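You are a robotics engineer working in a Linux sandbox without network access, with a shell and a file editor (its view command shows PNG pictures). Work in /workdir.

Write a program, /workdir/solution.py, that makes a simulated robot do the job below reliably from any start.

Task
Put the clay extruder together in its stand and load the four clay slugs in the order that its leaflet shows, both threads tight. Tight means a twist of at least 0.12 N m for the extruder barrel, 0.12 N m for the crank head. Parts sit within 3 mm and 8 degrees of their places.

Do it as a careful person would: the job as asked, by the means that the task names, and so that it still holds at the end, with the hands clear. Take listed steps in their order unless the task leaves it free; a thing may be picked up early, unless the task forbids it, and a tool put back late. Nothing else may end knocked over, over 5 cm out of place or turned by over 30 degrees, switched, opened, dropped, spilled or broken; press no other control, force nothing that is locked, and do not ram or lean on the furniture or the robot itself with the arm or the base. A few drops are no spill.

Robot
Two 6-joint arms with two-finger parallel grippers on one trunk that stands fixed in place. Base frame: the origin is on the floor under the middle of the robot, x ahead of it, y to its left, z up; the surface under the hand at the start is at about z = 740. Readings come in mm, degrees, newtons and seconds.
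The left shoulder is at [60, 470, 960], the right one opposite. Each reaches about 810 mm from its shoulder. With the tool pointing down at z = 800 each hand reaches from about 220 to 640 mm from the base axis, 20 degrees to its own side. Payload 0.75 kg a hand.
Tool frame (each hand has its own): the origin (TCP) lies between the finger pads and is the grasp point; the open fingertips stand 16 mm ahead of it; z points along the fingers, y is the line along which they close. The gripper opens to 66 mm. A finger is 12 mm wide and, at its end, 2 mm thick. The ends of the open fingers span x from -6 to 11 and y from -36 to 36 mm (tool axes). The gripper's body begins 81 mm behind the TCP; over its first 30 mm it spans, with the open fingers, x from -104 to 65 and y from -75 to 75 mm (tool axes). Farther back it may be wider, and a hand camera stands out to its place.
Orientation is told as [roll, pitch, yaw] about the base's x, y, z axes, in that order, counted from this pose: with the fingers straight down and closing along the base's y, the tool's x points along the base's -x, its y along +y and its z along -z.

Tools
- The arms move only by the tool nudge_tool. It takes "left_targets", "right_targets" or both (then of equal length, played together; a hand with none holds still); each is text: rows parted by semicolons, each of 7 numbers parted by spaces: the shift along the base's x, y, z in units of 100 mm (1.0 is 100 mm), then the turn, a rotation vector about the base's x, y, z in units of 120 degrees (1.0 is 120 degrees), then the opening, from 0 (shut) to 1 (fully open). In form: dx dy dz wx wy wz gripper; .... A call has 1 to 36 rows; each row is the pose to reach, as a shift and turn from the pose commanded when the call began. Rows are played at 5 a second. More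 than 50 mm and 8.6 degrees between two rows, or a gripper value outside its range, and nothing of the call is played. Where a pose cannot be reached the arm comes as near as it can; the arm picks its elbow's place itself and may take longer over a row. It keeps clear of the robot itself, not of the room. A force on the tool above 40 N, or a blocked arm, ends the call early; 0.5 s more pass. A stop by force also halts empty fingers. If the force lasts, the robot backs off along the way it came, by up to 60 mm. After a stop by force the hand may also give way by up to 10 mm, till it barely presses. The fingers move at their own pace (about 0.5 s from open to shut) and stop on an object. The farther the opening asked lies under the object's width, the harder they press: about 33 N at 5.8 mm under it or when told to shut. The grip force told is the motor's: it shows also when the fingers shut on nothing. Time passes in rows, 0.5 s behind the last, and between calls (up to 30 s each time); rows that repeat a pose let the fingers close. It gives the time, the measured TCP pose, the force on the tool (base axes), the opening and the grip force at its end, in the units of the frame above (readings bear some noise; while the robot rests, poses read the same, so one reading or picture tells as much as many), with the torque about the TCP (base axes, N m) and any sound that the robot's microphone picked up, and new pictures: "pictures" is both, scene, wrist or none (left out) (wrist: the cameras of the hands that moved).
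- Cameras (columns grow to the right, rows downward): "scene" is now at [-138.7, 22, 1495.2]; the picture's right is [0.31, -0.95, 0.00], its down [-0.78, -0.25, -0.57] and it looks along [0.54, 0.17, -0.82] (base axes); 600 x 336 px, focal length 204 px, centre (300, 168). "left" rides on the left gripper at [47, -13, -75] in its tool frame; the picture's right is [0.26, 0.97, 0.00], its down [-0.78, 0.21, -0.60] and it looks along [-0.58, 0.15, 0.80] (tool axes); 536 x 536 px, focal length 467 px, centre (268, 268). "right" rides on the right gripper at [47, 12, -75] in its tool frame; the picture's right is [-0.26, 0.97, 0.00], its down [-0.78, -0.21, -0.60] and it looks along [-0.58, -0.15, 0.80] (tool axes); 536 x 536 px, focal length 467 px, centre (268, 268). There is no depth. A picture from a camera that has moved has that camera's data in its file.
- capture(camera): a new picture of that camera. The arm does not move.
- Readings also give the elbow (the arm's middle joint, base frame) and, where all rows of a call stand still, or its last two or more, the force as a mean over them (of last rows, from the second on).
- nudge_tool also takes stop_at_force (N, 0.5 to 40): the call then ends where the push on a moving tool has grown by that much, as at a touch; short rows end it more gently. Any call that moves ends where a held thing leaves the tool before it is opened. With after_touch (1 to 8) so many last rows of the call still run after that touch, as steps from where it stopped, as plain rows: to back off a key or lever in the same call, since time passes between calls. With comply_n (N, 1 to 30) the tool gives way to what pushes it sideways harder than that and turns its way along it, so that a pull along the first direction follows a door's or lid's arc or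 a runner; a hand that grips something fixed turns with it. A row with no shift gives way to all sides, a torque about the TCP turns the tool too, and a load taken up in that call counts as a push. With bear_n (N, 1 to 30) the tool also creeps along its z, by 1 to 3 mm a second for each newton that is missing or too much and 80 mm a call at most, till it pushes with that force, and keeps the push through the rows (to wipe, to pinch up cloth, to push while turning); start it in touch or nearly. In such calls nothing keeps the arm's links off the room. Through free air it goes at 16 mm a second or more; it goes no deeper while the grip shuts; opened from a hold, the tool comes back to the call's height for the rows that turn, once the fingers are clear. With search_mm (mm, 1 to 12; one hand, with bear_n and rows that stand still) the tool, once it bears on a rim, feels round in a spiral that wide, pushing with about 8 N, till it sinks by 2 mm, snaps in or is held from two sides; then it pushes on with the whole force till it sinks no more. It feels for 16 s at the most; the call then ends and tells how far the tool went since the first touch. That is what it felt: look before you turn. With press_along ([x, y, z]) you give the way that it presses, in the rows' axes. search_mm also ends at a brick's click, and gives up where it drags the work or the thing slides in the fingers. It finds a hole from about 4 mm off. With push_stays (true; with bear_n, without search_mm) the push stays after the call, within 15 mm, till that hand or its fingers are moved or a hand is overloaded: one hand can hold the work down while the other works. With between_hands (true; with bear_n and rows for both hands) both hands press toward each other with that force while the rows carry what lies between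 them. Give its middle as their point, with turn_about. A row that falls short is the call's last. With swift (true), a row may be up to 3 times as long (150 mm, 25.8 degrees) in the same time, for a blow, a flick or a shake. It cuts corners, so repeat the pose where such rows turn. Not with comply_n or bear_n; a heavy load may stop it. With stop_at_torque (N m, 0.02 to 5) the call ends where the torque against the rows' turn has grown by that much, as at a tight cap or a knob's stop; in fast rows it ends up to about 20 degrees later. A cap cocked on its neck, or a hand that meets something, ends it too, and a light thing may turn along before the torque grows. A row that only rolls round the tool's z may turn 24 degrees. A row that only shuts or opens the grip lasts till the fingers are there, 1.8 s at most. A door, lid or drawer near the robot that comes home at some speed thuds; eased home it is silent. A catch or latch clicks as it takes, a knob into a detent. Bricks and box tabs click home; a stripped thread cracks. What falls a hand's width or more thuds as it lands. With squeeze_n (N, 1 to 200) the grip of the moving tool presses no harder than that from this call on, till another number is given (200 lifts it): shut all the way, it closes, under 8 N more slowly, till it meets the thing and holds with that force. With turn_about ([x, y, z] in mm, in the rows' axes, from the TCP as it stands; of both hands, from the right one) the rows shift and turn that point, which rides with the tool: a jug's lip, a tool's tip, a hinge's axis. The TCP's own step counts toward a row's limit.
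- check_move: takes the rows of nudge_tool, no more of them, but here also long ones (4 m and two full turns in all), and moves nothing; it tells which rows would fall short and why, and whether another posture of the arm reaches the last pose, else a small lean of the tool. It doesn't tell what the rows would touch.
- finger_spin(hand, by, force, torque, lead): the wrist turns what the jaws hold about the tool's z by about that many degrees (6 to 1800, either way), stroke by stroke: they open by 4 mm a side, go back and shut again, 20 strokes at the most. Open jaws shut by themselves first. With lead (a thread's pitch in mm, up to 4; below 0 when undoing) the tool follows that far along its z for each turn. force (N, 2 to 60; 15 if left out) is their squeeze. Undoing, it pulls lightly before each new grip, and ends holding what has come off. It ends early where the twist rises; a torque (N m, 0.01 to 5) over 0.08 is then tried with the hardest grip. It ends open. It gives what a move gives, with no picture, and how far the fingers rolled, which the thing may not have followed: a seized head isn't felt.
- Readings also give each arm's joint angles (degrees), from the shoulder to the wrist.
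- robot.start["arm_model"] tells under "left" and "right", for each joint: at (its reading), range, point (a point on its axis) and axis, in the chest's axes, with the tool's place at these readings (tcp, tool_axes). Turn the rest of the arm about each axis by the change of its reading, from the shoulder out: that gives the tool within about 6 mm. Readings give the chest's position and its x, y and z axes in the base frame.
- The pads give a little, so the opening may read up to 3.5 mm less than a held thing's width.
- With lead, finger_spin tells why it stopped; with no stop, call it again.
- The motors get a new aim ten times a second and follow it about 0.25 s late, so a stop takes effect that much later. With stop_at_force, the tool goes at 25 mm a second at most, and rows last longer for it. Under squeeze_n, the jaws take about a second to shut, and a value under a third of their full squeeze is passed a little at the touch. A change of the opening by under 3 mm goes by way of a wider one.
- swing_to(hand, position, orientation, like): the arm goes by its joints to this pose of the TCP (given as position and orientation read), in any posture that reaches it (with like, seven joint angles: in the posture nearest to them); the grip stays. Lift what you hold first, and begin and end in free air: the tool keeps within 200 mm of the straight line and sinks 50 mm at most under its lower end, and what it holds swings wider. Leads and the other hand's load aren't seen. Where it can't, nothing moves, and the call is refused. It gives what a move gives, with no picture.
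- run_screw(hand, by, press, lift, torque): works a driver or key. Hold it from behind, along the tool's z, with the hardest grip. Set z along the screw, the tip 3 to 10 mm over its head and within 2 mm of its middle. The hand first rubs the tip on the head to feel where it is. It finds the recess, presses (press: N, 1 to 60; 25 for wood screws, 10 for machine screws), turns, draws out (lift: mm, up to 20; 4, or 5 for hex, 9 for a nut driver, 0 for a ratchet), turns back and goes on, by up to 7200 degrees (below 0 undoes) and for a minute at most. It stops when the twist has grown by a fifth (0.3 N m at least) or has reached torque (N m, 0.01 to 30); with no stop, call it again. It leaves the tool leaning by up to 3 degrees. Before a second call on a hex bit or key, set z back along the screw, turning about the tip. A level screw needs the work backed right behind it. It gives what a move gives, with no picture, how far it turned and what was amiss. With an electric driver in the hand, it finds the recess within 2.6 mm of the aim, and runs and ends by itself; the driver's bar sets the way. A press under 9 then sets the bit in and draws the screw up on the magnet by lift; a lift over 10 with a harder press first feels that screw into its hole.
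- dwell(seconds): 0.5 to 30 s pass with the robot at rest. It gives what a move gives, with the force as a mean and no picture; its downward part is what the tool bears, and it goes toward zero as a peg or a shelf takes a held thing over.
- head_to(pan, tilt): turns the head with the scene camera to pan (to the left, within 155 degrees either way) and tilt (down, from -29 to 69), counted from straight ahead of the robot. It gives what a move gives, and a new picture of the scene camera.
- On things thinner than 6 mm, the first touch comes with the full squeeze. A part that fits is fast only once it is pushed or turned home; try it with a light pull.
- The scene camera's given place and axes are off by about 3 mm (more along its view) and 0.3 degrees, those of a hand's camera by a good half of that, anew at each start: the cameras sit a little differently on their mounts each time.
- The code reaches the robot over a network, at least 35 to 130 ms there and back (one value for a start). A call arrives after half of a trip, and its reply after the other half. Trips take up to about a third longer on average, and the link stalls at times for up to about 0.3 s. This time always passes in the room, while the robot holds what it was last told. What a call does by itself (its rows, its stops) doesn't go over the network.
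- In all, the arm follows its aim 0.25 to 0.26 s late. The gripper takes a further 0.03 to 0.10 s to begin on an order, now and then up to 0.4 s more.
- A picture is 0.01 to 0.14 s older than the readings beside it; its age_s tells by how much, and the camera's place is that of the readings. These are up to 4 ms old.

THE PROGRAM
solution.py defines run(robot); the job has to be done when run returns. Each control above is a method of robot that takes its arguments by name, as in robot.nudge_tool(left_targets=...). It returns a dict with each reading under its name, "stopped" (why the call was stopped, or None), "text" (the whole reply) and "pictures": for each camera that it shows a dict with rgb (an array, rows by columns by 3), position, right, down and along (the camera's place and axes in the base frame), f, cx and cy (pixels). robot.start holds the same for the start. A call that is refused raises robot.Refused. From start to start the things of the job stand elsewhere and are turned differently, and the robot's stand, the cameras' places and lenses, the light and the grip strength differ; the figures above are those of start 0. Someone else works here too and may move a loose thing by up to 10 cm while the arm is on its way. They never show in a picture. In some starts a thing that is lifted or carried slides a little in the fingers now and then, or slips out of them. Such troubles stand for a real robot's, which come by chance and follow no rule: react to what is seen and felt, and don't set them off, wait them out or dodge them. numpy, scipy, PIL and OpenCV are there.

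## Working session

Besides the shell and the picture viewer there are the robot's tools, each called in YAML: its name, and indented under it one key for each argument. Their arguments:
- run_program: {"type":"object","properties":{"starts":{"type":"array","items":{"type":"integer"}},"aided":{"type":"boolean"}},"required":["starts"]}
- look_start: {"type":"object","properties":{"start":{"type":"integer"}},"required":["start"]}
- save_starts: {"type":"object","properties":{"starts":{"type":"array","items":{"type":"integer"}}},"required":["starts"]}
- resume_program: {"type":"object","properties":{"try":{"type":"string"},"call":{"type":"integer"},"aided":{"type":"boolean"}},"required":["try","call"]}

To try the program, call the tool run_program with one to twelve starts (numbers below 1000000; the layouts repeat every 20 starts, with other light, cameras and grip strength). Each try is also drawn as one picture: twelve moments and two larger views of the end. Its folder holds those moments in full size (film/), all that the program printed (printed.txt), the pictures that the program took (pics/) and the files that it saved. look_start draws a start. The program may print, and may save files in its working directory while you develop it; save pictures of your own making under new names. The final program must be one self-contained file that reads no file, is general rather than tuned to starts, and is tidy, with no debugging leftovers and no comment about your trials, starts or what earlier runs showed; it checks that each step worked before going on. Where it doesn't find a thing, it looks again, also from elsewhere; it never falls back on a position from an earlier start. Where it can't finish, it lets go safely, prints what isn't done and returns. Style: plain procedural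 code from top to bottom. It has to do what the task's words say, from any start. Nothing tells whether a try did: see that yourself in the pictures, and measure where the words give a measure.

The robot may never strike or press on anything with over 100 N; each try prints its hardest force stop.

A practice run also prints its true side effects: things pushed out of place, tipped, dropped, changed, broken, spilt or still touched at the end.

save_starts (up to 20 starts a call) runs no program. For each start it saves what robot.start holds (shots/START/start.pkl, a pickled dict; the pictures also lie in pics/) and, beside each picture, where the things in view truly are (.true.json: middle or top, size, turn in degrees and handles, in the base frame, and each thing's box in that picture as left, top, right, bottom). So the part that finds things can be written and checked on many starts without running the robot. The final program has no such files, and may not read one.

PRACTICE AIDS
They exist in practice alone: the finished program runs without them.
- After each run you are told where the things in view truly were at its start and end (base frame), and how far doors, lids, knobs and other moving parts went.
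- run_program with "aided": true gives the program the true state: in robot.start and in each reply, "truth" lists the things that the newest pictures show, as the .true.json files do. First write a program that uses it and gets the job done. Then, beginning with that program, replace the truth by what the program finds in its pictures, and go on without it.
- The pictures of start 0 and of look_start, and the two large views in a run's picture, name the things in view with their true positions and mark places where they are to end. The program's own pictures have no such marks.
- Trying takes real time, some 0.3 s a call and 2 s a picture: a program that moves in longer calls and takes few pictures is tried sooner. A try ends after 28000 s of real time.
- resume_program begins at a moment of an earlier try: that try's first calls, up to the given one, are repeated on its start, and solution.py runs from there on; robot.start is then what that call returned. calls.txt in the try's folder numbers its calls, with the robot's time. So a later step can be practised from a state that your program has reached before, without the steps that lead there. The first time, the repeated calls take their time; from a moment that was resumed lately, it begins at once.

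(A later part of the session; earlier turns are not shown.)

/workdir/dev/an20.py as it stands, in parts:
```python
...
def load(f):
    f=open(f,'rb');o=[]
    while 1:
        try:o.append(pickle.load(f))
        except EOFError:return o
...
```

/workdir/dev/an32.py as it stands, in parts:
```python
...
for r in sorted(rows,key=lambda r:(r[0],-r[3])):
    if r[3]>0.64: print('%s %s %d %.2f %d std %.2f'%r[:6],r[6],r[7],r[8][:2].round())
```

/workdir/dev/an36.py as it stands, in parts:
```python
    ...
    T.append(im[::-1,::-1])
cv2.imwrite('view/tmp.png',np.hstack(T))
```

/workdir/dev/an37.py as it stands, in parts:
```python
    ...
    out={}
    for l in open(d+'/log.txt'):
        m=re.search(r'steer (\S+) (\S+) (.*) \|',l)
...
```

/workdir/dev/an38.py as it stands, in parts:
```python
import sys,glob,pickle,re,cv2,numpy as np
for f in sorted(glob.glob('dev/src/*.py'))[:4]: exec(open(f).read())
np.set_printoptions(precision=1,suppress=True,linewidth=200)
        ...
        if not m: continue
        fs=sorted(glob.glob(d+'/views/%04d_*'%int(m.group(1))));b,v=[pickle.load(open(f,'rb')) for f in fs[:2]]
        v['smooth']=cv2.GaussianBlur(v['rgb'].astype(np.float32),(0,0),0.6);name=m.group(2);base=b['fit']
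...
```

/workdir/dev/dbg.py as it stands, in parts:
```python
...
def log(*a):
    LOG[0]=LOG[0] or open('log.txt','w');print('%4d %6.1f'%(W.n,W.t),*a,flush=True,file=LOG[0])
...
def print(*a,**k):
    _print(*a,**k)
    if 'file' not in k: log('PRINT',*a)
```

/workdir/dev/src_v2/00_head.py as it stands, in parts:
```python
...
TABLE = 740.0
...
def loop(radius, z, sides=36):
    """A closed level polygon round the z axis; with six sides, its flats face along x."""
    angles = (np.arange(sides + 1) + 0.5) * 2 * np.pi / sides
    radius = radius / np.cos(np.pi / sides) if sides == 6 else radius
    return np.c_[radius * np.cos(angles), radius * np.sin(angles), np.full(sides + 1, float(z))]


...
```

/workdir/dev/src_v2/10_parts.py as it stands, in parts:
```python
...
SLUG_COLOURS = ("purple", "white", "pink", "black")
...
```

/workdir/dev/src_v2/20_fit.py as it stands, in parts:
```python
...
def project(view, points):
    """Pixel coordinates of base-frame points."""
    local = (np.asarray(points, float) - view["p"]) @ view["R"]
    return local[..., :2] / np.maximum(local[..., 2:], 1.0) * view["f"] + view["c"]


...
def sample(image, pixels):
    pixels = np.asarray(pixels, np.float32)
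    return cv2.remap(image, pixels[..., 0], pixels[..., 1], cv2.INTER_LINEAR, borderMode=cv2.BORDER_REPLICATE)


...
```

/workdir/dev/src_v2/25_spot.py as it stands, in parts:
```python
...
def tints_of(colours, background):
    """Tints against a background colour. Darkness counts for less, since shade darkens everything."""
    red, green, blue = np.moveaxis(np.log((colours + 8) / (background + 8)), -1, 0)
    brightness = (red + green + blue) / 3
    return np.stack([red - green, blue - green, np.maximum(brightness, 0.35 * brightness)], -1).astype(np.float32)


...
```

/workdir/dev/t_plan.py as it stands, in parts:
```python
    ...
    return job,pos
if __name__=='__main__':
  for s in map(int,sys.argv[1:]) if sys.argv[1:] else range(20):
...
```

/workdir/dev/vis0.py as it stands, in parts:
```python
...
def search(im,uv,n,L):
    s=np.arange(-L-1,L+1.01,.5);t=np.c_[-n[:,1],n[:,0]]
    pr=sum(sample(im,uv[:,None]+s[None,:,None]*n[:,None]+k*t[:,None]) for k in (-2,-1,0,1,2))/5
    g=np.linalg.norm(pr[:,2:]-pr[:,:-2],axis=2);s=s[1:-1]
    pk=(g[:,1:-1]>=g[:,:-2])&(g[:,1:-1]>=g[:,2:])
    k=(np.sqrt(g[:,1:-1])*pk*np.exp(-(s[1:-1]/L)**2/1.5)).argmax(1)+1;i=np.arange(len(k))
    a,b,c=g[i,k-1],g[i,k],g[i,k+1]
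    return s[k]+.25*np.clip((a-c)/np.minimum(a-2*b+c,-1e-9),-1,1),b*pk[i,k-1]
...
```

run_program:
  starts: [180,182,185,187]
  aided: true

```text
start 180: the program ran to its end; ended at 651 s after 248 calls; force stops 0; side effects: none; picture: runs/029_start180/film.png
truly, at the start (base frame, mm): extruder nozzle middle [539.0, 13.0, 749.0], turned 169.0 degrees; die disc middle [497.0, -235.0, 757.0], turned -88.0 degrees; purple clay slug middle [379.0, -153.0, 747.0], turned -7.0 degrees; white clay slug middle [370.0, 121.0, 747.0], turned -46.0 degrees; black clay slug middle [413.0, 156.0, 747.0], turned -100.0 degrees; extruder barrel middle [552.0, -161.0, 783.0], turned -97.0 degrees; crank head middle [485.0, 136.0, 779.0], turned 54.0 degrees; label middle [393.0, 323.0, 802.0], turned -90.0 degrees; label stand middle [395.0, 323.0, 771.0], turned -90.0 degrees; extruder stand middle [425.0, -15.0, 765.0], turned -90.0 degrees; pink mailer right inner wall middle [343.0, 413.0, 741.0], turned to -0.0 degrees (shut 90.0, open 0.0); oval teal stone middle [365.0, -335.0, 745.0], turned -90.0 degrees; pink mailer right wall top middle [343.0, 444.0, 741.0], turned to -0.0 degrees (shut 90.0, open 0.0); die rest middle [497.0, -235.0, 747.0], turned -88.0 degrees; small daisy stone middle [330.0, -382.0, 745.0], turned -70.0 degrees; pink mailer right outer wall middle [343.0, 475.0, 741.0], turned to -0.0 degrees (shut 90.0, open 0.0)
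truly, at the end (base frame, mm): extruder nozzle middle [542.0, 13.0, 749.0], turned 169.0 degrees; die disc middle [516.0, -184.0, 742.0], turned 18.0 degrees; purple clay slug middle [378.0, -148.0, 749.0], turned -151.0 degrees; pink clay slug middle [332.0, -33.0, 747.0], turned 44.0 degrees; black clay slug middle [403.0, 100.0, 749.0], turned -122.0 degrees; extruder barrel middle [554.0, -160.0, 783.0], turned -98.0 degrees; crank head middle [484.0, 135.0, 779.0], turned 54.0 degrees; label middle [393.0, 323.0, 802.0], turned -90.0 degrees; label stand middle [395.0, 323.0, 771.0], turned -90.0 degrees; extruder stand middle [425.0, -15.0, 765.0], turned -90.0 degrees; brass necklace middle [394.0, -540.0, 753.0], turned -90.0 degrees; small daisy stone middle [330.0, -382.0, 745.0], turned -70.0 degrees; setting pad middle [395.0, -540.0, 745.0], turned -90.0 degrees; purple teardrop stone middle [398.0, -384.0, 745.0], turned -115.0 degrees; extruder leaflet middle [696.0, 1.0, 873.0], turned -93.0 degrees; pink mailer right inner wall middle [343.0, 413.0, 741.0], turned to -0.0 degrees (shut 90.0, open 0.0)
truly, parts that move: pink mailer right inner wall turns from 90 (shut) to 0 (open) degrees: -0 at the start, -0 to -0 on the way, -0 at the end; pink mailer right wall top turns from 90 (shut) to 0 (open) degrees: -0 at the start, -0 to -0 on the way, -0 at the end; pink mailer right outer wall turns from 90 (shut) to 0 (open) degrees: -0 at the start, -0 to -0 on the way, -0 at the end; pink mailer right front ear turns from 90 (shut) to 0 (open) degrees: -0 at the start, -0 to -0 on the way, -0 at the end; pink mailer right back ear turns from 90 (shut) to 0 (open) degrees: 0 at the start, 0 to 0 on the way, 0 at the end; pink mailer front wall turns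 from 90 (shut) to 0 (open) degrees: 0 at the start, 0 to 0 on the way, 0 at the end; pink mailer back wall turns from 90 (shut) to 0 (open) degrees: -0 at the start, -0 to -0 on the way, -0 at the end; pink mailer right lid wing turns from 90 (shut) to 0 (open) degrees: 0 at the start, 0 to 0 on the way, 0 at the end
nozzle [536.8  11.4] ([542.0, 13.0, 749.0], 0)
die [ 501.1 -229.3] ([516.0, -184.0, 742.0], 0)
piston [267.6  82.8] ([238.0, 119.0, 748.0], 180)
purple [ 381.  -148.1] ([378.0, -148.0, 749.0], 90)
white [369.2 124.5] ([386.0, 111.0, 747.0], 0)
pink [254.4 -62.6] ([332.0, -33.0, 747.0], 180)
black [412.8 159.6] ([403.0, 100.0, 749.0], 90)
barrel [ 555.6 -154.4] ([554.0, -160.0, 783.0], 0)
crank [483.4 138.9] ([484.0, 135.0, 779.0], 0)

start 182: the program ran to its end; ended at 641 s after 248 calls; force stops 0; side effects: none; picture: runs/029_start182/film.png
truly, at the start (base frame, mm): extruder nozzle middle [534.0, 231.0, 749.0], turned -48.0 degrees; die disc middle [573.0, -113.0, 757.0], turned -110.0 degrees; purple clay slug middle [424.0, 252.0, 747.0], turned -28.0 degrees; white clay slug middle [453.0, 204.0, 747.0], turned -113.0 degrees; pink clay slug middle [302.0, 240.0, 747.0], turned -122.0 degrees; black clay slug middle [385.0, 292.0, 747.0], turned 3.0 degrees; brass piston middle [413.0, -71.0, 748.0], turned 168.0 degrees; extruder barrel middle [351.0, -195.0, 783.0], turned 142.0 degrees; crank head middle [350.0, 110.0, 779.0], turned -121.0 degrees; label middle [443.0, 423.0, 802.0], turned -90.0 degrees; label stand middle [445.0, 423.0, 771.0], turned -90.0 degrees; extruder stand middle [475.0, 85.0, 765.0], turned -90.0 degrees; pink mailer right inner wall middle [393.0, 513.0, 741.0], turned to -0.0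 degrees (shut 90.0, open 0.0); pink mailer right wall top middle [393.0, 544.0, 741.0], turned to -0.0 degrees (shut 90.0, open 0.0); oval teal stone middle [415.0, -235.0, 745.0], turned -90.0 degrees; pink mailer right outer wall middle [393.0, 575.0, 741.0], turned to -0.0 degrees (shut 90.0, open 0.0)
truly, at the end (base frame, mm): brass piston middle [393.0, 40.0, 748.0], turned 146.0 degrees; extruder barrel middle [396.0, -96.0, 783.0], turned 142.0 degrees; crank head middle [353.0, 111.0, 779.0], turned -121.0 degrees; extruder stand middle [475.0, 85.0, 765.0], turned -90.0 degrees; brass necklace middle [444.0, -440.0, 753.0], turned -90.0 degrees; label middle [443.0, 423.0, 802.0], turned -90.0 degrees; setting pad middle [445.0, -440.0, 745.0], turned -90.0 degrees; label stand middle [445.0, 423.0, 771.0], turned -90.0 degrees; small daisy stone middle [380.0, -282.0, 745.0], turned -70.0 degrees; purple teardrop stone middle [448.0, -284.0, 745.0], turned -115.0 degrees; pink mailer right inner wall middle [393.0, 513.0, 741.0], turned to -0.0 degrees (shut 90.0, open 0.0); die rest middle [572.0, -113.0, 747.0], turned -110.0 degrees; round yellow stone middle [480.0, -235.0, 745.0], turned -105.0 degrees; extruder leaflet middle [730.0, 16.0, 873.0], turned -88.0 degrees; necklace leaflet middle [714.0, -440.0, 873.0], turned -90.0 degrees; pink mailer right outer wall middle [393.0, 575.0, 741.0], turned to -0.0 degrees (shut 90.0, open 0.0)
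truly, parts that move: pink mailer right inner wall turns from 90 (shut) to 0 (open) degrees: -0 at the start, -0 to -0 on the way, -0 at the end; pink mailer right wall top turns from 90 (shut) to 0 (open) degrees: -0 at the start, -0 to -0 on the way, -0 at the end; pink mailer right outer wall turns from 90 (shut) to 0 (open) degrees: -0 at the start, -0 to -0 on the way, -0 at the end; pink mailer right front ear turns from 90 (shut) to 0 (open) degrees: -0 at the start, -0 to -0 on the way, -0 at the end; pink mailer right back ear turns from 90 (shut) to 0 (open) degrees: 0 at the start, 0 to 0 on the way, 0 at the end; pink mailer front wall turns from 90 (shut) to 0 (open) degrees: 0 at the start, 0 to 0 on the way, 0 at the end; pink mailer right lid wing turns from 90 (shut) to 0 (open) degrees: 0 at the start, 0 to 0 on the way, 0 at the end
nozzle [531.1 233.6] ([536.0, 232.0, 749.0], 0)
die [ 565.6 -116.9] ([560.0, -77.0, 745.0], 17)
piston [409.8 -64.9] ([393.0, 40.0, 748.0], 0)
purple [422. 256.] ([426.0, 256.0, 747.0], 0)
white [450.1 206.8] ([511.0, 257.0, 747.0], 0)
pink [300.6 239.5] ([400.0, 220.0, 747.0], 0)
black [383.5 293.6] ([393.0, 238.0, 747.0], 180)
barrel [ 349.5 -196.2] ([396.0, -96.0, 783.0], 0)
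crank [348.9 111.3] ([353.0, 111.0, 779.0], 0)

start 185: the program ran to its end; ended at 656 s after 251 calls; force stops 0; side effects: none; picture: runs/029_start185/film.png
truly, at the start (base frame, mm): extruder nozzle middle [531.0, 5.0, 749.0], turned 164.0 degrees; die disc middle [336.0, -91.0, 757.0], turned -115.0 degrees; purple clay slug middle [490.0, 170.0, 747.0], turned 75.0 degrees; white clay slug middle [405.0, -122.0, 747.0], turned 29.0 degrees; pink clay slug middle [320.0, 2.0, 747.0], turned -125.0 degrees; black clay slug middle [333.0, 157.0, 747.0], turned -120.0 degrees; brass piston middle [518.0, 70.0, 748.0], turned -103.0 degrees; extruder barrel middle [238.0, 74.0, 783.0], turned 2.0 degrees; crank head middle [498.0, -181.0, 779.0], turned 146.0 degrees; label middle [393.0, 373.0, 802.0], turned -90.0 degrees; label stand middle [395.0, 373.0, 771.0], turned -90.0 degrees; die rest middle [336.0, -91.0, 747.0], turned -115.0 degrees; extruder stand middle [425.0, 35.0, 765.0], turned -90.0 degrees; pink mailer right inner wall middle [343.0, 463.0, 741.0], turned to -0.0 degrees (shut 90.0, open 0.0); oval teal stone middle [365.0, -285.0, 745.0], turned -90.0 degrees; round yellow stone middle [430.0, -285.0, 745.0], turned -105.0 degrees
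truly, at the end (base frame, mm): extruder nozzle middle [492.0, -4.0, 757.0], turned 40.0 degrees; die disc middle [351.0, -72.0, 747.0], turned -117.0 degrees; purple clay slug middle [336.0, 282.0, 749.0], turned -34.0 degrees; white clay slug middle [353.0, -124.0, 749.0], turned -166.0 degrees; pink clay slug middle [270.0, 11.0, 747.0], turned -71.0 degrees; black clay slug middle [339.0, 156.0, 747.0], turned -115.0 degrees; extruder barrel middle [325.0, 56.0, 783.0], turned 2.0 degrees; crank head middle [499.0, -177.0, 779.0], turned 146.0 degrees; die rest middle [335.0, -91.0, 747.0], turned -115.0 degrees; round yellow stone middle [430.0, -285.0, 745.0], turned -105.0 degrees; extruder stand middle [424.0, 35.0, 765.0], turned -90.0 degrees; oval teal stone middle [365.0, -285.0, 745.0], turned -90.0 degrees; label middle [393.0, 373.0, 802.0], turned -90.0 degrees; extruder leaflet middle [675.0, -41.0, 873.0], turned -91.0 degrees; purple teardrop stone middle [398.0, -334.0, 745.0], turned -115.0 degrees; pink mailer right inner wall middle [343.0, 463.0, 741.0], turned to -0.0 degrees (shut 90.0, open 0.0)
truly, parts that move: pink mailer right inner wall turns from 90 (shut) to 0 (open) degrees: -0 at the start, -0 to -0 on the way, -0 at the end; pink mailer right wall top turns from 90 (shut) to 0 (open) degrees: -0 at the start, -0 to -0 on the way, -0 at the end; pink mailer right outer wall turns from 90 (shut) to 0 (open) degrees: -0 at the start, -0 to -0 on the way, -0 at the end; pink mailer right front ear turns from 90 (shut) to 0 (open) degrees: -0 at the start, -0 to -0 on the way, -0 at the end; pink mailer right back ear turns from 90 (shut) to 0 (open) degrees: 0 at the start, 0 to 0 on the way, 0 at the end
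nozzle [521.9   4.6] ([492.0, -4.0, 757.0], 148)
die [333.1 -88. ] ([352.0, -72.0, 747.0], 0)
piston [508.8  69.7] ([498.0, 85.0, 749.0], 90)
purple [487.3 166.5] ([336.0, 282.0, 749.0], 89)
white [ 400.1 -119. ] ([353.0, -124.0, 749.0], 90)
pink [314.9   3. ] ([270.0, 11.0, 747.0], 180)
black [329.1 153.2] ([339.0, 156.0, 747.0], 0)
barrel [228.6  75. ] ([325.0, 56.0, 783.0], 0)
crank [ 493.5 -177.3] ([499.0, -177.0, 779.0], 0)

start 187: the program ran to its end; ended at 651 s after 246 calls; force stops 0; side effects: none; picture: runs/029_start187/film.png
truly, at the start (base frame, mm): extruder nozzle middle [298.0, 185.0, 749.0], turned -57.0 degrees; die disc middle [392.0, -37.0, 757.0], turned -73.0 degrees; purple clay slug middle [444.0, 245.0, 747.0], turned 59.0 degrees; white clay slug middle [278.0, 129.0, 747.0], turned 168.0 degrees; pink clay slug middle [453.0, 19.0, 747.0], turned 71.0 degrees; black clay slug middle [559.0, 335.0, 747.0], turned 52.0 degrees; brass piston middle [248.0, 49.0, 748.0], turned 59.0 degrees; extruder barrel middle [489.0, -67.0, 783.0], turned -6.0 degrees; crank head middle [516.0, 269.0, 779.0], turned -70.0 degrees; label middle [393.0, 473.0, 802.0], turned -90.0 degrees; label stand middle [395.0, 473.0, 771.0], turned -90.0 degrees; die rest middle [392.0, -37.0, 747.0], turned -73.0 degrees; pink mailer right inner wall middle [343.0, 563.0, 741.0], turned to -0.0 degrees (shut 90.0, open 0.0); pink mailer right wall top middle [343.0, 594.0, 741.0], turned to -0.0 degrees (shut 90.0, open 0.0); pink mailer right back ear middle [421.0, 634.0, 741.0], turned to 0.0 degrees (shut 90.0, open 0.0); oval teal stone middle [365.0, -185.0, 745.0], turned -90.0 degrees
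truly, at the end (base frame, mm): extruder nozzle middle [297.0, 186.0, 749.0], turned -57.0 degrees; purple clay slug middle [435.0, 240.0, 749.0], turned 109.0 degrees; white clay slug middle [278.0, 127.0, 747.0], turned 168.0 degrees; pink clay slug middle [456.0, 6.0, 747.0], turned -46.0 degrees; black clay slug middle [597.0, 313.0, 749.0], turned 66.0 degrees; brass piston middle [243.0, 41.0, 749.0], turned 128.0 degrees; extruder barrel middle [491.0, -59.0, 783.0], turned -7.0 degrees; crank head middle [517.0, 267.0, 779.0], turned -70.0 degrees; label middle [393.0, 473.0, 802.0], turned -90.0 degrees; label stand middle [395.0, 473.0, 771.0], turned -90.0 degrees; extruder stand middle [425.0, 135.0, 765.0], turned -90.0 degrees; brass necklace middle [394.0, -390.0, 753.0], turned -90.0 degrees; setting pad middle [395.0, -390.0, 745.0], turned -90.0 degrees; extruder leaflet middle [719.0, 150.0, 873.0], turned -87.0 degrees; pink mailer right inner wall middle [343.0, 563.0, 741.0], turned to -0.0 degrees (shut 90.0, open 0.0); pink mailer right wall top middle [343.0, 594.0, 741.0], turned to -0.0 degrees (shut 90.0, open 0.0)
truly, parts that move: pink mailer right inner wall turns from 90 (shut) to 0 (open) degrees: -0 at the start, -0 to -0 on the way, -0 at the end; pink mailer right wall top turns from 90 (shut) to 0 (open) degrees: -0 at the start, -0 to -0 on the way, -0 at the end; pink mailer right back ear turns from 90 (shut) to 0 (open) degrees: 0 at the start, 0 to 0 on the way, 0 at the end; pink mailer right outer wall turns from 90 (shut) to 0 (open) degrees: -0 at the start, -0 to -0 on the way, -0 at the end; pink mailer right front ear turns from 90 (shut) to 0 (open) degrees: -0 at the start, -0 to -0 on the way, -0 at the end; pink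 mailer right lid wing turns from 90 (shut) to 0 (open) degrees: 0 at the start, 0 to 0 on the way, 0 at the end
nozzle [301.7 185.4] ([297.0, 186.0, 749.0], 0)
die [394.9 -31.8] ([387.0, -23.0, 757.0], 90)
piston [254.  52.] ([243.0, 41.0, 749.0], 90)
purple [442.6 241. ] ([435.0, 240.0, 749.0], 90)
white [282.8 127.2] ([278.0, 127.0, 747.0], 0)
pink [457.1  21.1] ([456.0, 6.0, 747.0], 180)
black [561.5 332.4] ([597.0, 313.0, 749.0], 90)
barrel [487.8 -67.1] ([491.0, -59.0, 783.0], 0)
crank [521.3 270.7] ([517.0, 267.0, 779.0], 0)
```

```bash
cd /workdir; cat > dev/an40.py <<'EOF'
import sys,glob,pickle,cv2,numpy as np
for f in sorted(glob.glob('dev/src/*.py'))[:4]: exec(open(f).read())
def crop(v,P,half,S,tag):
    c=project(v,P);h=half*v['f']/np.linalg.norm(P-v['p']);s=-S/(2*h)
    im=(255*(v['rgb'][...,::-1]/255.)**.7).astype(np.uint8)
    o=cv2.warpAffine(im,np.array([[s,0,S/2-c[0]*s],[0,s,S/2-c[1]*s]]),(S,S),flags=cv2.INTER_CUBIC);cv2.putText(o,tag,(3,12),0,.4,(0,255,255));return o
def sheet(T,cols):
    while len(T)%cols:T.append(T[0]*0)
    cv2.imwrite('view/tmp.png',np.vstack([np.hstack(T[k:k+cols]) for k in range(0,len(T),cols)]))
def drops(*runs):
    for d in sorted(sum([glob.glob('runs/%s*/drops.pkl'%r) for r in runs],[])):
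        for e in pickle.load(open(d,'rb')):
            for v in e['views']+[e['scene']]: v['smooth']=cv2.GaussianBlur(v['rgb'].astype(np.float32),(0,0),0.6)
            e['start']=d.split('/')[1][9:];yield e
if __name__=='__main__':
  T=[]
  for e in drops('029'):
    t=e['truth']
    if e['name'] in('die','piston') or e['name']=='nozzle' and t['tilt']:
        P=np.array(t['centre'])
        T+=[crop(e['scene'],P,60,170,'%s %s %d'%(e['start'],e['name'],t['tilt']))]+[crop(v,P,35,170,'') for v in e['views']]
  sheet(T,8)
EOF
python3 dev/an40.py
```

```text
(no output)
```

View /workdir/view/tmp.png

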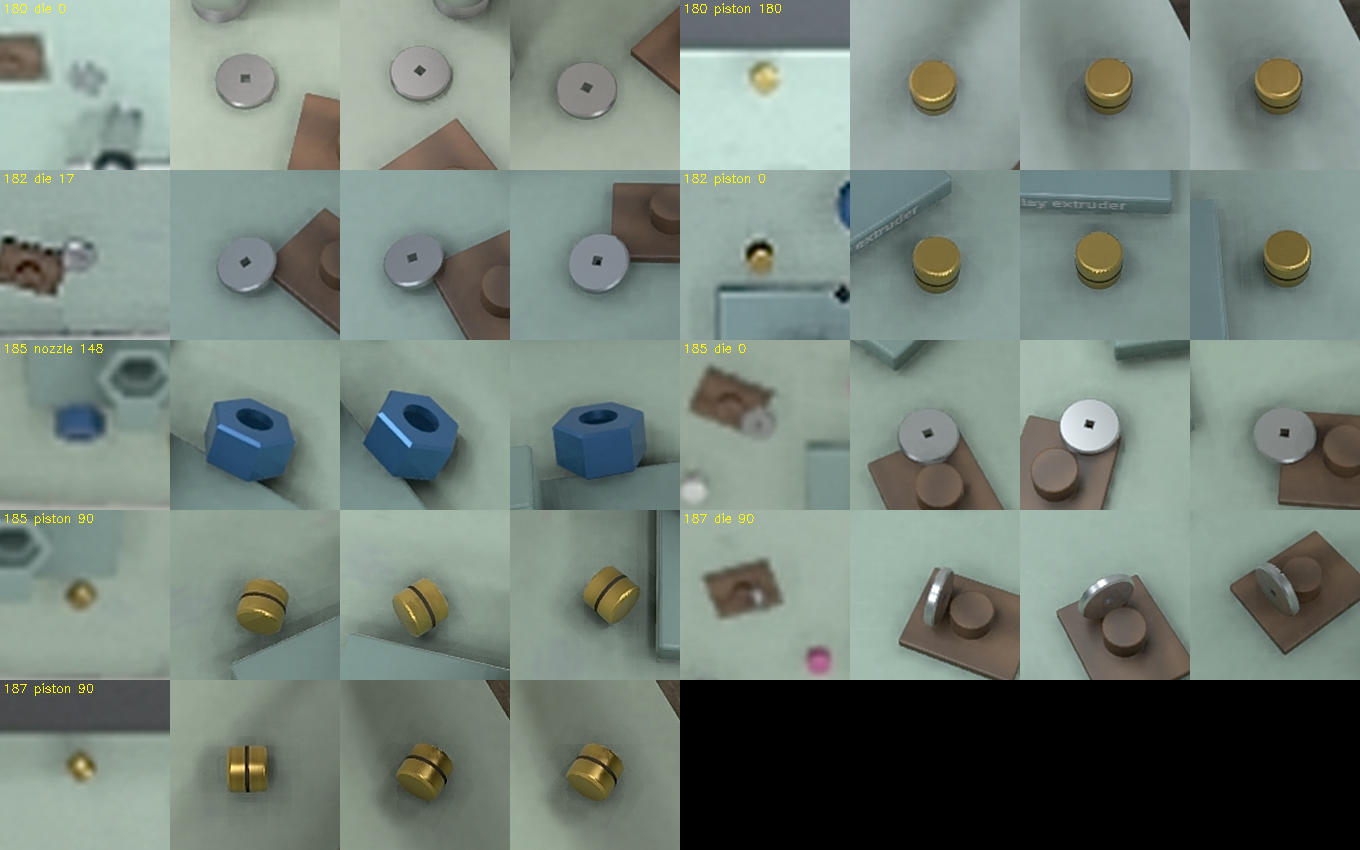

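```bash
cd /workdir; cat > dev/an41.py <<'EOF'
import sys;sys.path.insert(0,'dev')
from an40 import *
import re
np.set_printoptions(precision=2,suppress=True,linewidth=200)
T=[];rows=[]
for d in sorted(glob.glob('runs/02[678]*')):
    L=open(d+'/log.txt').read().splitlines();k=0;name=None;out=[]
    for i,l in enumerate(L):
        m=re.search(r'check_inside\s+\w+ (\w+)',l)
        if m: name=m.group(1)
        m=re.match(r'\s*(\d+)\s+\S+\s+rings (\S+) (\d+)',l)
        if m and float(m.group(2))>0.42:
            v=pickle.load(open(sorted(glob.glob(d+'/views/%04d_*'%int(m.group(1))))[-1],'rb'));v['smooth']=cv2.GaussianBlur(v['rgb'].astype(np.float32),(0,0),0.6)
            e=v['fit']['p'];st=np.r_[e[:2],TABLE]
            fl=np.median(sample(v['smooth'],project(v,np.vstack([e+loop(r,-10) for r in(3.5,4.5)]))[None])[0],axis=0);pl=np.median(sample(v['smooth'],project(v,st+loop(45,14))[None])[0],axis=0)
            rows.append((name,k,tints_of(fl,pl),fl,6+2*m.group(3).index(max(m.group(3))),m.group(3)));k+=1
            if d[5:8]=='028' and len(T)<48: T.append(crop(v,e,16,160,name))
sheet(T,6)
pickle.dump(rows,open('dev/an41.pkl','wb'))
for n in('die',*SLUG_COLOURS,'piston'):
    for k in range(6):
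        X=np.array([r[2] for r in rows if r[0]==n and r[1]==k])
        if len(X): print(n,k,len(X),X.min(0),X.max(0),[r[4] for r in rows if r[0]==n and r[1]==k])
EOF
python3 dev/an41.py
```

```text
die 0 21 [0.17 0.05 0.37] [0.2  0.09 0.63] [12, 16, 14, 16, 18, 10, 14, 12, 18, 12, 6, 6, 6, 16, 6, 14, 14, 10, 10, 14, 10]
purple 0 1 [ 0.16  0.11 -0.86] [ 0.16  0.11 -0.86] [44]
purple 1 19 [ 0.1   0.04 -0.92] [ 0.26  0.15 -0.83] [72, 68, 70, 44, 44, 64, 40, 42, 42, 40, 66, 46, 40, 54, 42, 74, 66, 42, 42]
white 0 1 [ 0.2   0.05 -0.79] [ 0.2   0.05 -0.79] [34]
white 1 1 [ 0.18  0.06 -0.82] [ 0.18  0.06 -0.82] [28]
white 2 18 [ 0.15 -0.01 -0.86] [ 0.21  0.08 -0.73] [28, 60, 44, 36, 46, 52, 58, 30, 32, 54, 30, 30, 50, 40, 30, 42, 28, 30]
pink 1 1 [ 0.77  0.34 -0.7 ] [ 0.77  0.34 -0.7 ] [16]
pink 2 1 [ 0.77  0.38 -0.49] [ 0.77  0.38 -0.49] [18]
pink 3 18 [ 0.42  0.1  -0.82] [ 0.85  0.47 -0.47] [16, 32, 18, 32, 20, 18, 16, 16, 30, 22, 16, 18, 32, 14, 30, 20, 18, 18]
black 2 1 [ 0.21  0.09 -0.45] [ 0.21  0.09 -0.45] [24]
black 3 1 [ 0.16  0.06 -0.45] [ 0.16  0.06 -0.45] [6]
black 4 14 [ 0.16  0.06 -0.79] [ 0.22  0.11 -0.42] [26, 16, 26, 42, 26, 6, 24, 24, 6, 6, 6, 24, 6, 6]
piston 3 1 [ 0.38 -0.73  0.12] [ 0.38 -0.73  0.12] [24]
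piston 4 4 [ 0.38 -0.72  0.06] [ 0.4  -0.71  0.26] [6, 40, 48, 14]
piston 5 11 [ 0.27 -0.81 -0.32] [ 0.44 -0.69  0.19] [36, 32, 6, 6, 20, 26, 8, 28, 6, 46, 18]
```

View /workdir/view/tmp.png

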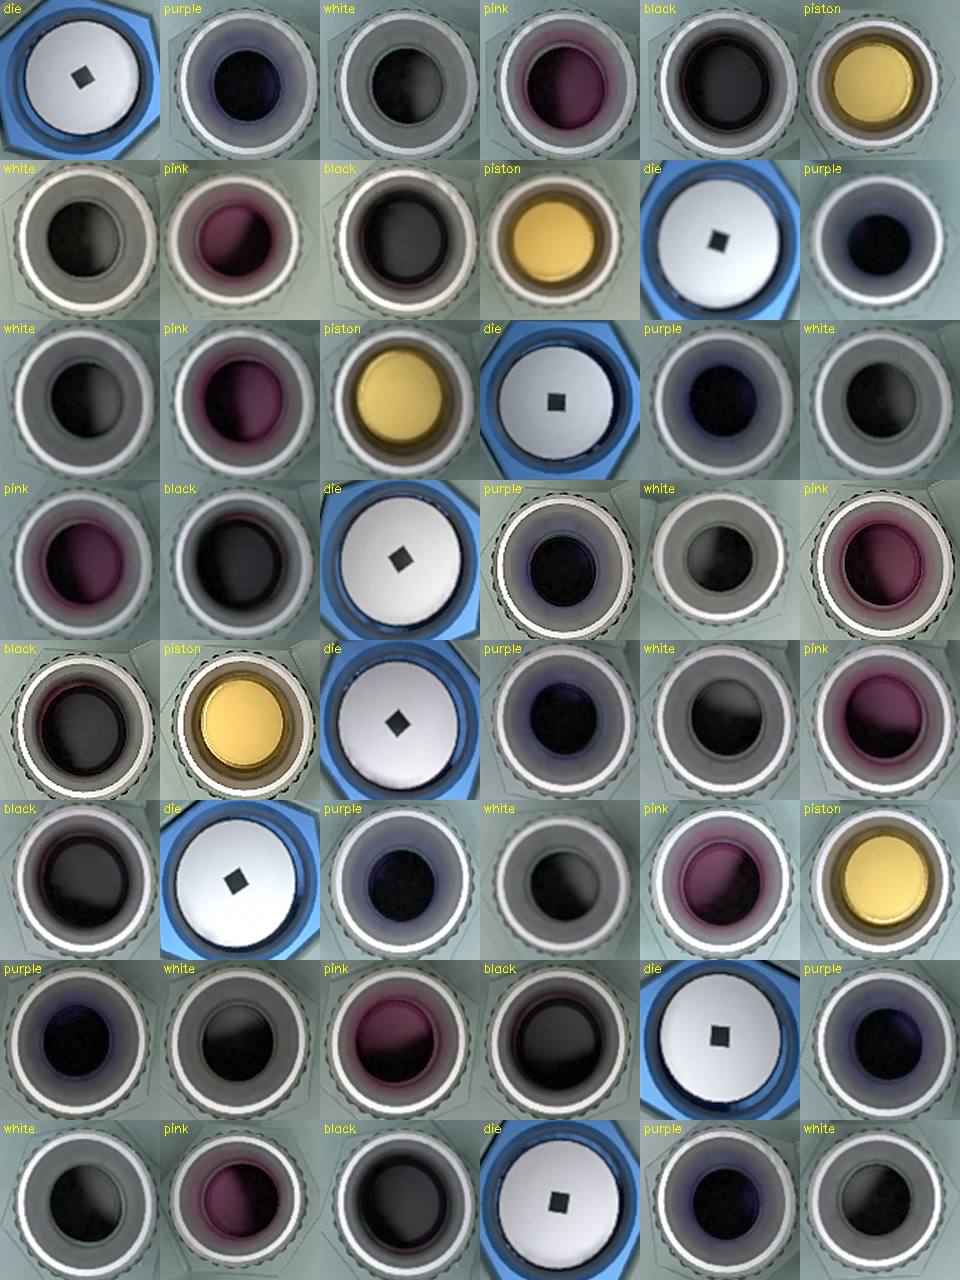

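```bash
cd /workdir; cat > dev/an42.py <<'EOF'
import sys;sys.path.insert(0,'dev')
from an40 import *
import re
np.set_printoptions(precision=2,suppress=True,linewidth=200)
rows=[]
for d in sorted(glob.glob('runs/02[25678]*')):
    L=open(d+'/log.txt').read().splitlines();name=None
    for i,l in enumerate(L):
        m=re.search(r'check_inside\s+\w+ (\w+)',l)
        if m: name=m.group(1)
        m=re.match(r'\s*(\d+)\s+\S+\s+rings (\S+) (\d+)',l)
        if m and float(m.group(2))>0.35:
            v=pickle.load(open(sorted(glob.glob(d+'/views/%04d_*'%int(m.group(1))))[-1],'rb'));v['smooth']=cv2.GaussianBlur(v['rgb'].astype(np.float32),(0,0),0.6)
            e=v['fit']['p'];st=np.r_[e[:2],TABLE]
            pl=np.median(sample(v['smooth'],project(v,st+loop(45,14))[None])[0],axis=0)
            o=[]
            for rs in((4,5,6,7,8),(6,7,8),(5,6,7,8,9)):
                c=sample(v['smooth'],project(v,np.vstack([e+loop(r,-10) for r in rs]))[None])[0]
                o+=list(tints_of(c,pl).mean(0)[:2])
            c=sample(v['smooth'],project(v,np.vstack([e+loop(r,-10) for r in (5,6,7,8)]))[None])[0]
            rim=np.median(sample(v['smooth'],project(v,e+loop(11.8,0))[None])[0],axis=0)
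            o+=list(tints_of(c,rim).mean(0)[:2])+list(tints_of(c,np.ones(3)).mean(0)[:2])
            rows.append((name,o))
for n in('die',*SLUG_COLOURS,'piston'):
    X=np.array([r[1] for r in rows if r[0]==n]);print('%7s'%n,len(X),' '.join('%5.2f..%5.2f%s'%(a,b,' |' if k%2 else '') for k,(a,b) in enumerate(zip(X.min(0),X.max(0)))))
EOF
python3 dev/an42.py; grep -h "^ *[0-9]* *[0-9.]* stand (" runs/02*/log.txt | grep -o "\['.*" | sort | uniq -c
```

```text
    die 31  0.17.. 0.20  0.04.. 0.09 |  0.17.. 0.20  0.04.. 0.09 |  0.17.. 0.20  0.04.. 0.09 |  0.14.. 0.43 -0.42..-0.12 | -0.09.. 0.05 -0.05.. 0.09 |
 purple 26  0.15.. 0.24  0.18.. 0.32 |  0.13.. 0.24  0.24.. 0.40 |  0.14.. 0.23  0.22.. 0.33 | -0.03.. 0.11  0.21.. 0.32 | -0.07.. 0.06  0.17.. 0.35 |
  white 24  0.14.. 0.20 -0.01.. 0.06 |  0.12.. 0.19  0.00.. 0.06 |  0.13.. 0.20  0.00.. 0.06 | -0.04.. 0.04 -0.05.. 0.03 | -0.07.. 0.04 -0.08.. 0.04 |
   pink 23  0.44.. 0.73  0.14.. 0.35 |  0.46.. 0.74  0.16.. 0.36 |  0.46.. 0.70  0.16.. 0.33 |  0.26.. 0.59  0.11.. 0.32 |  0.27.. 0.58  0.05.. 0.36 |
  black 27  0.17.. 0.25  0.05.. 0.13 |  0.17.. 0.29  0.06.. 0.15 |  0.19.. 0.26  0.06.. 0.13 |  0.01.. 0.14  0.03.. 0.12 | -0.03.. 0.11 -0.02.. 0.11 |
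 piston 29  0.30.. 0.45 -0.86..-0.67 |  0.32.. 0.45 -0.85..-0.67 |  0.33.. 0.44 -0.83..-0.68 |  0.15.. 0.29 -0.87..-0.69 |  0.13.. 0.27 -0.93..-0.66 |
     34 ['purple', 'white', 'pink', 'black']
```

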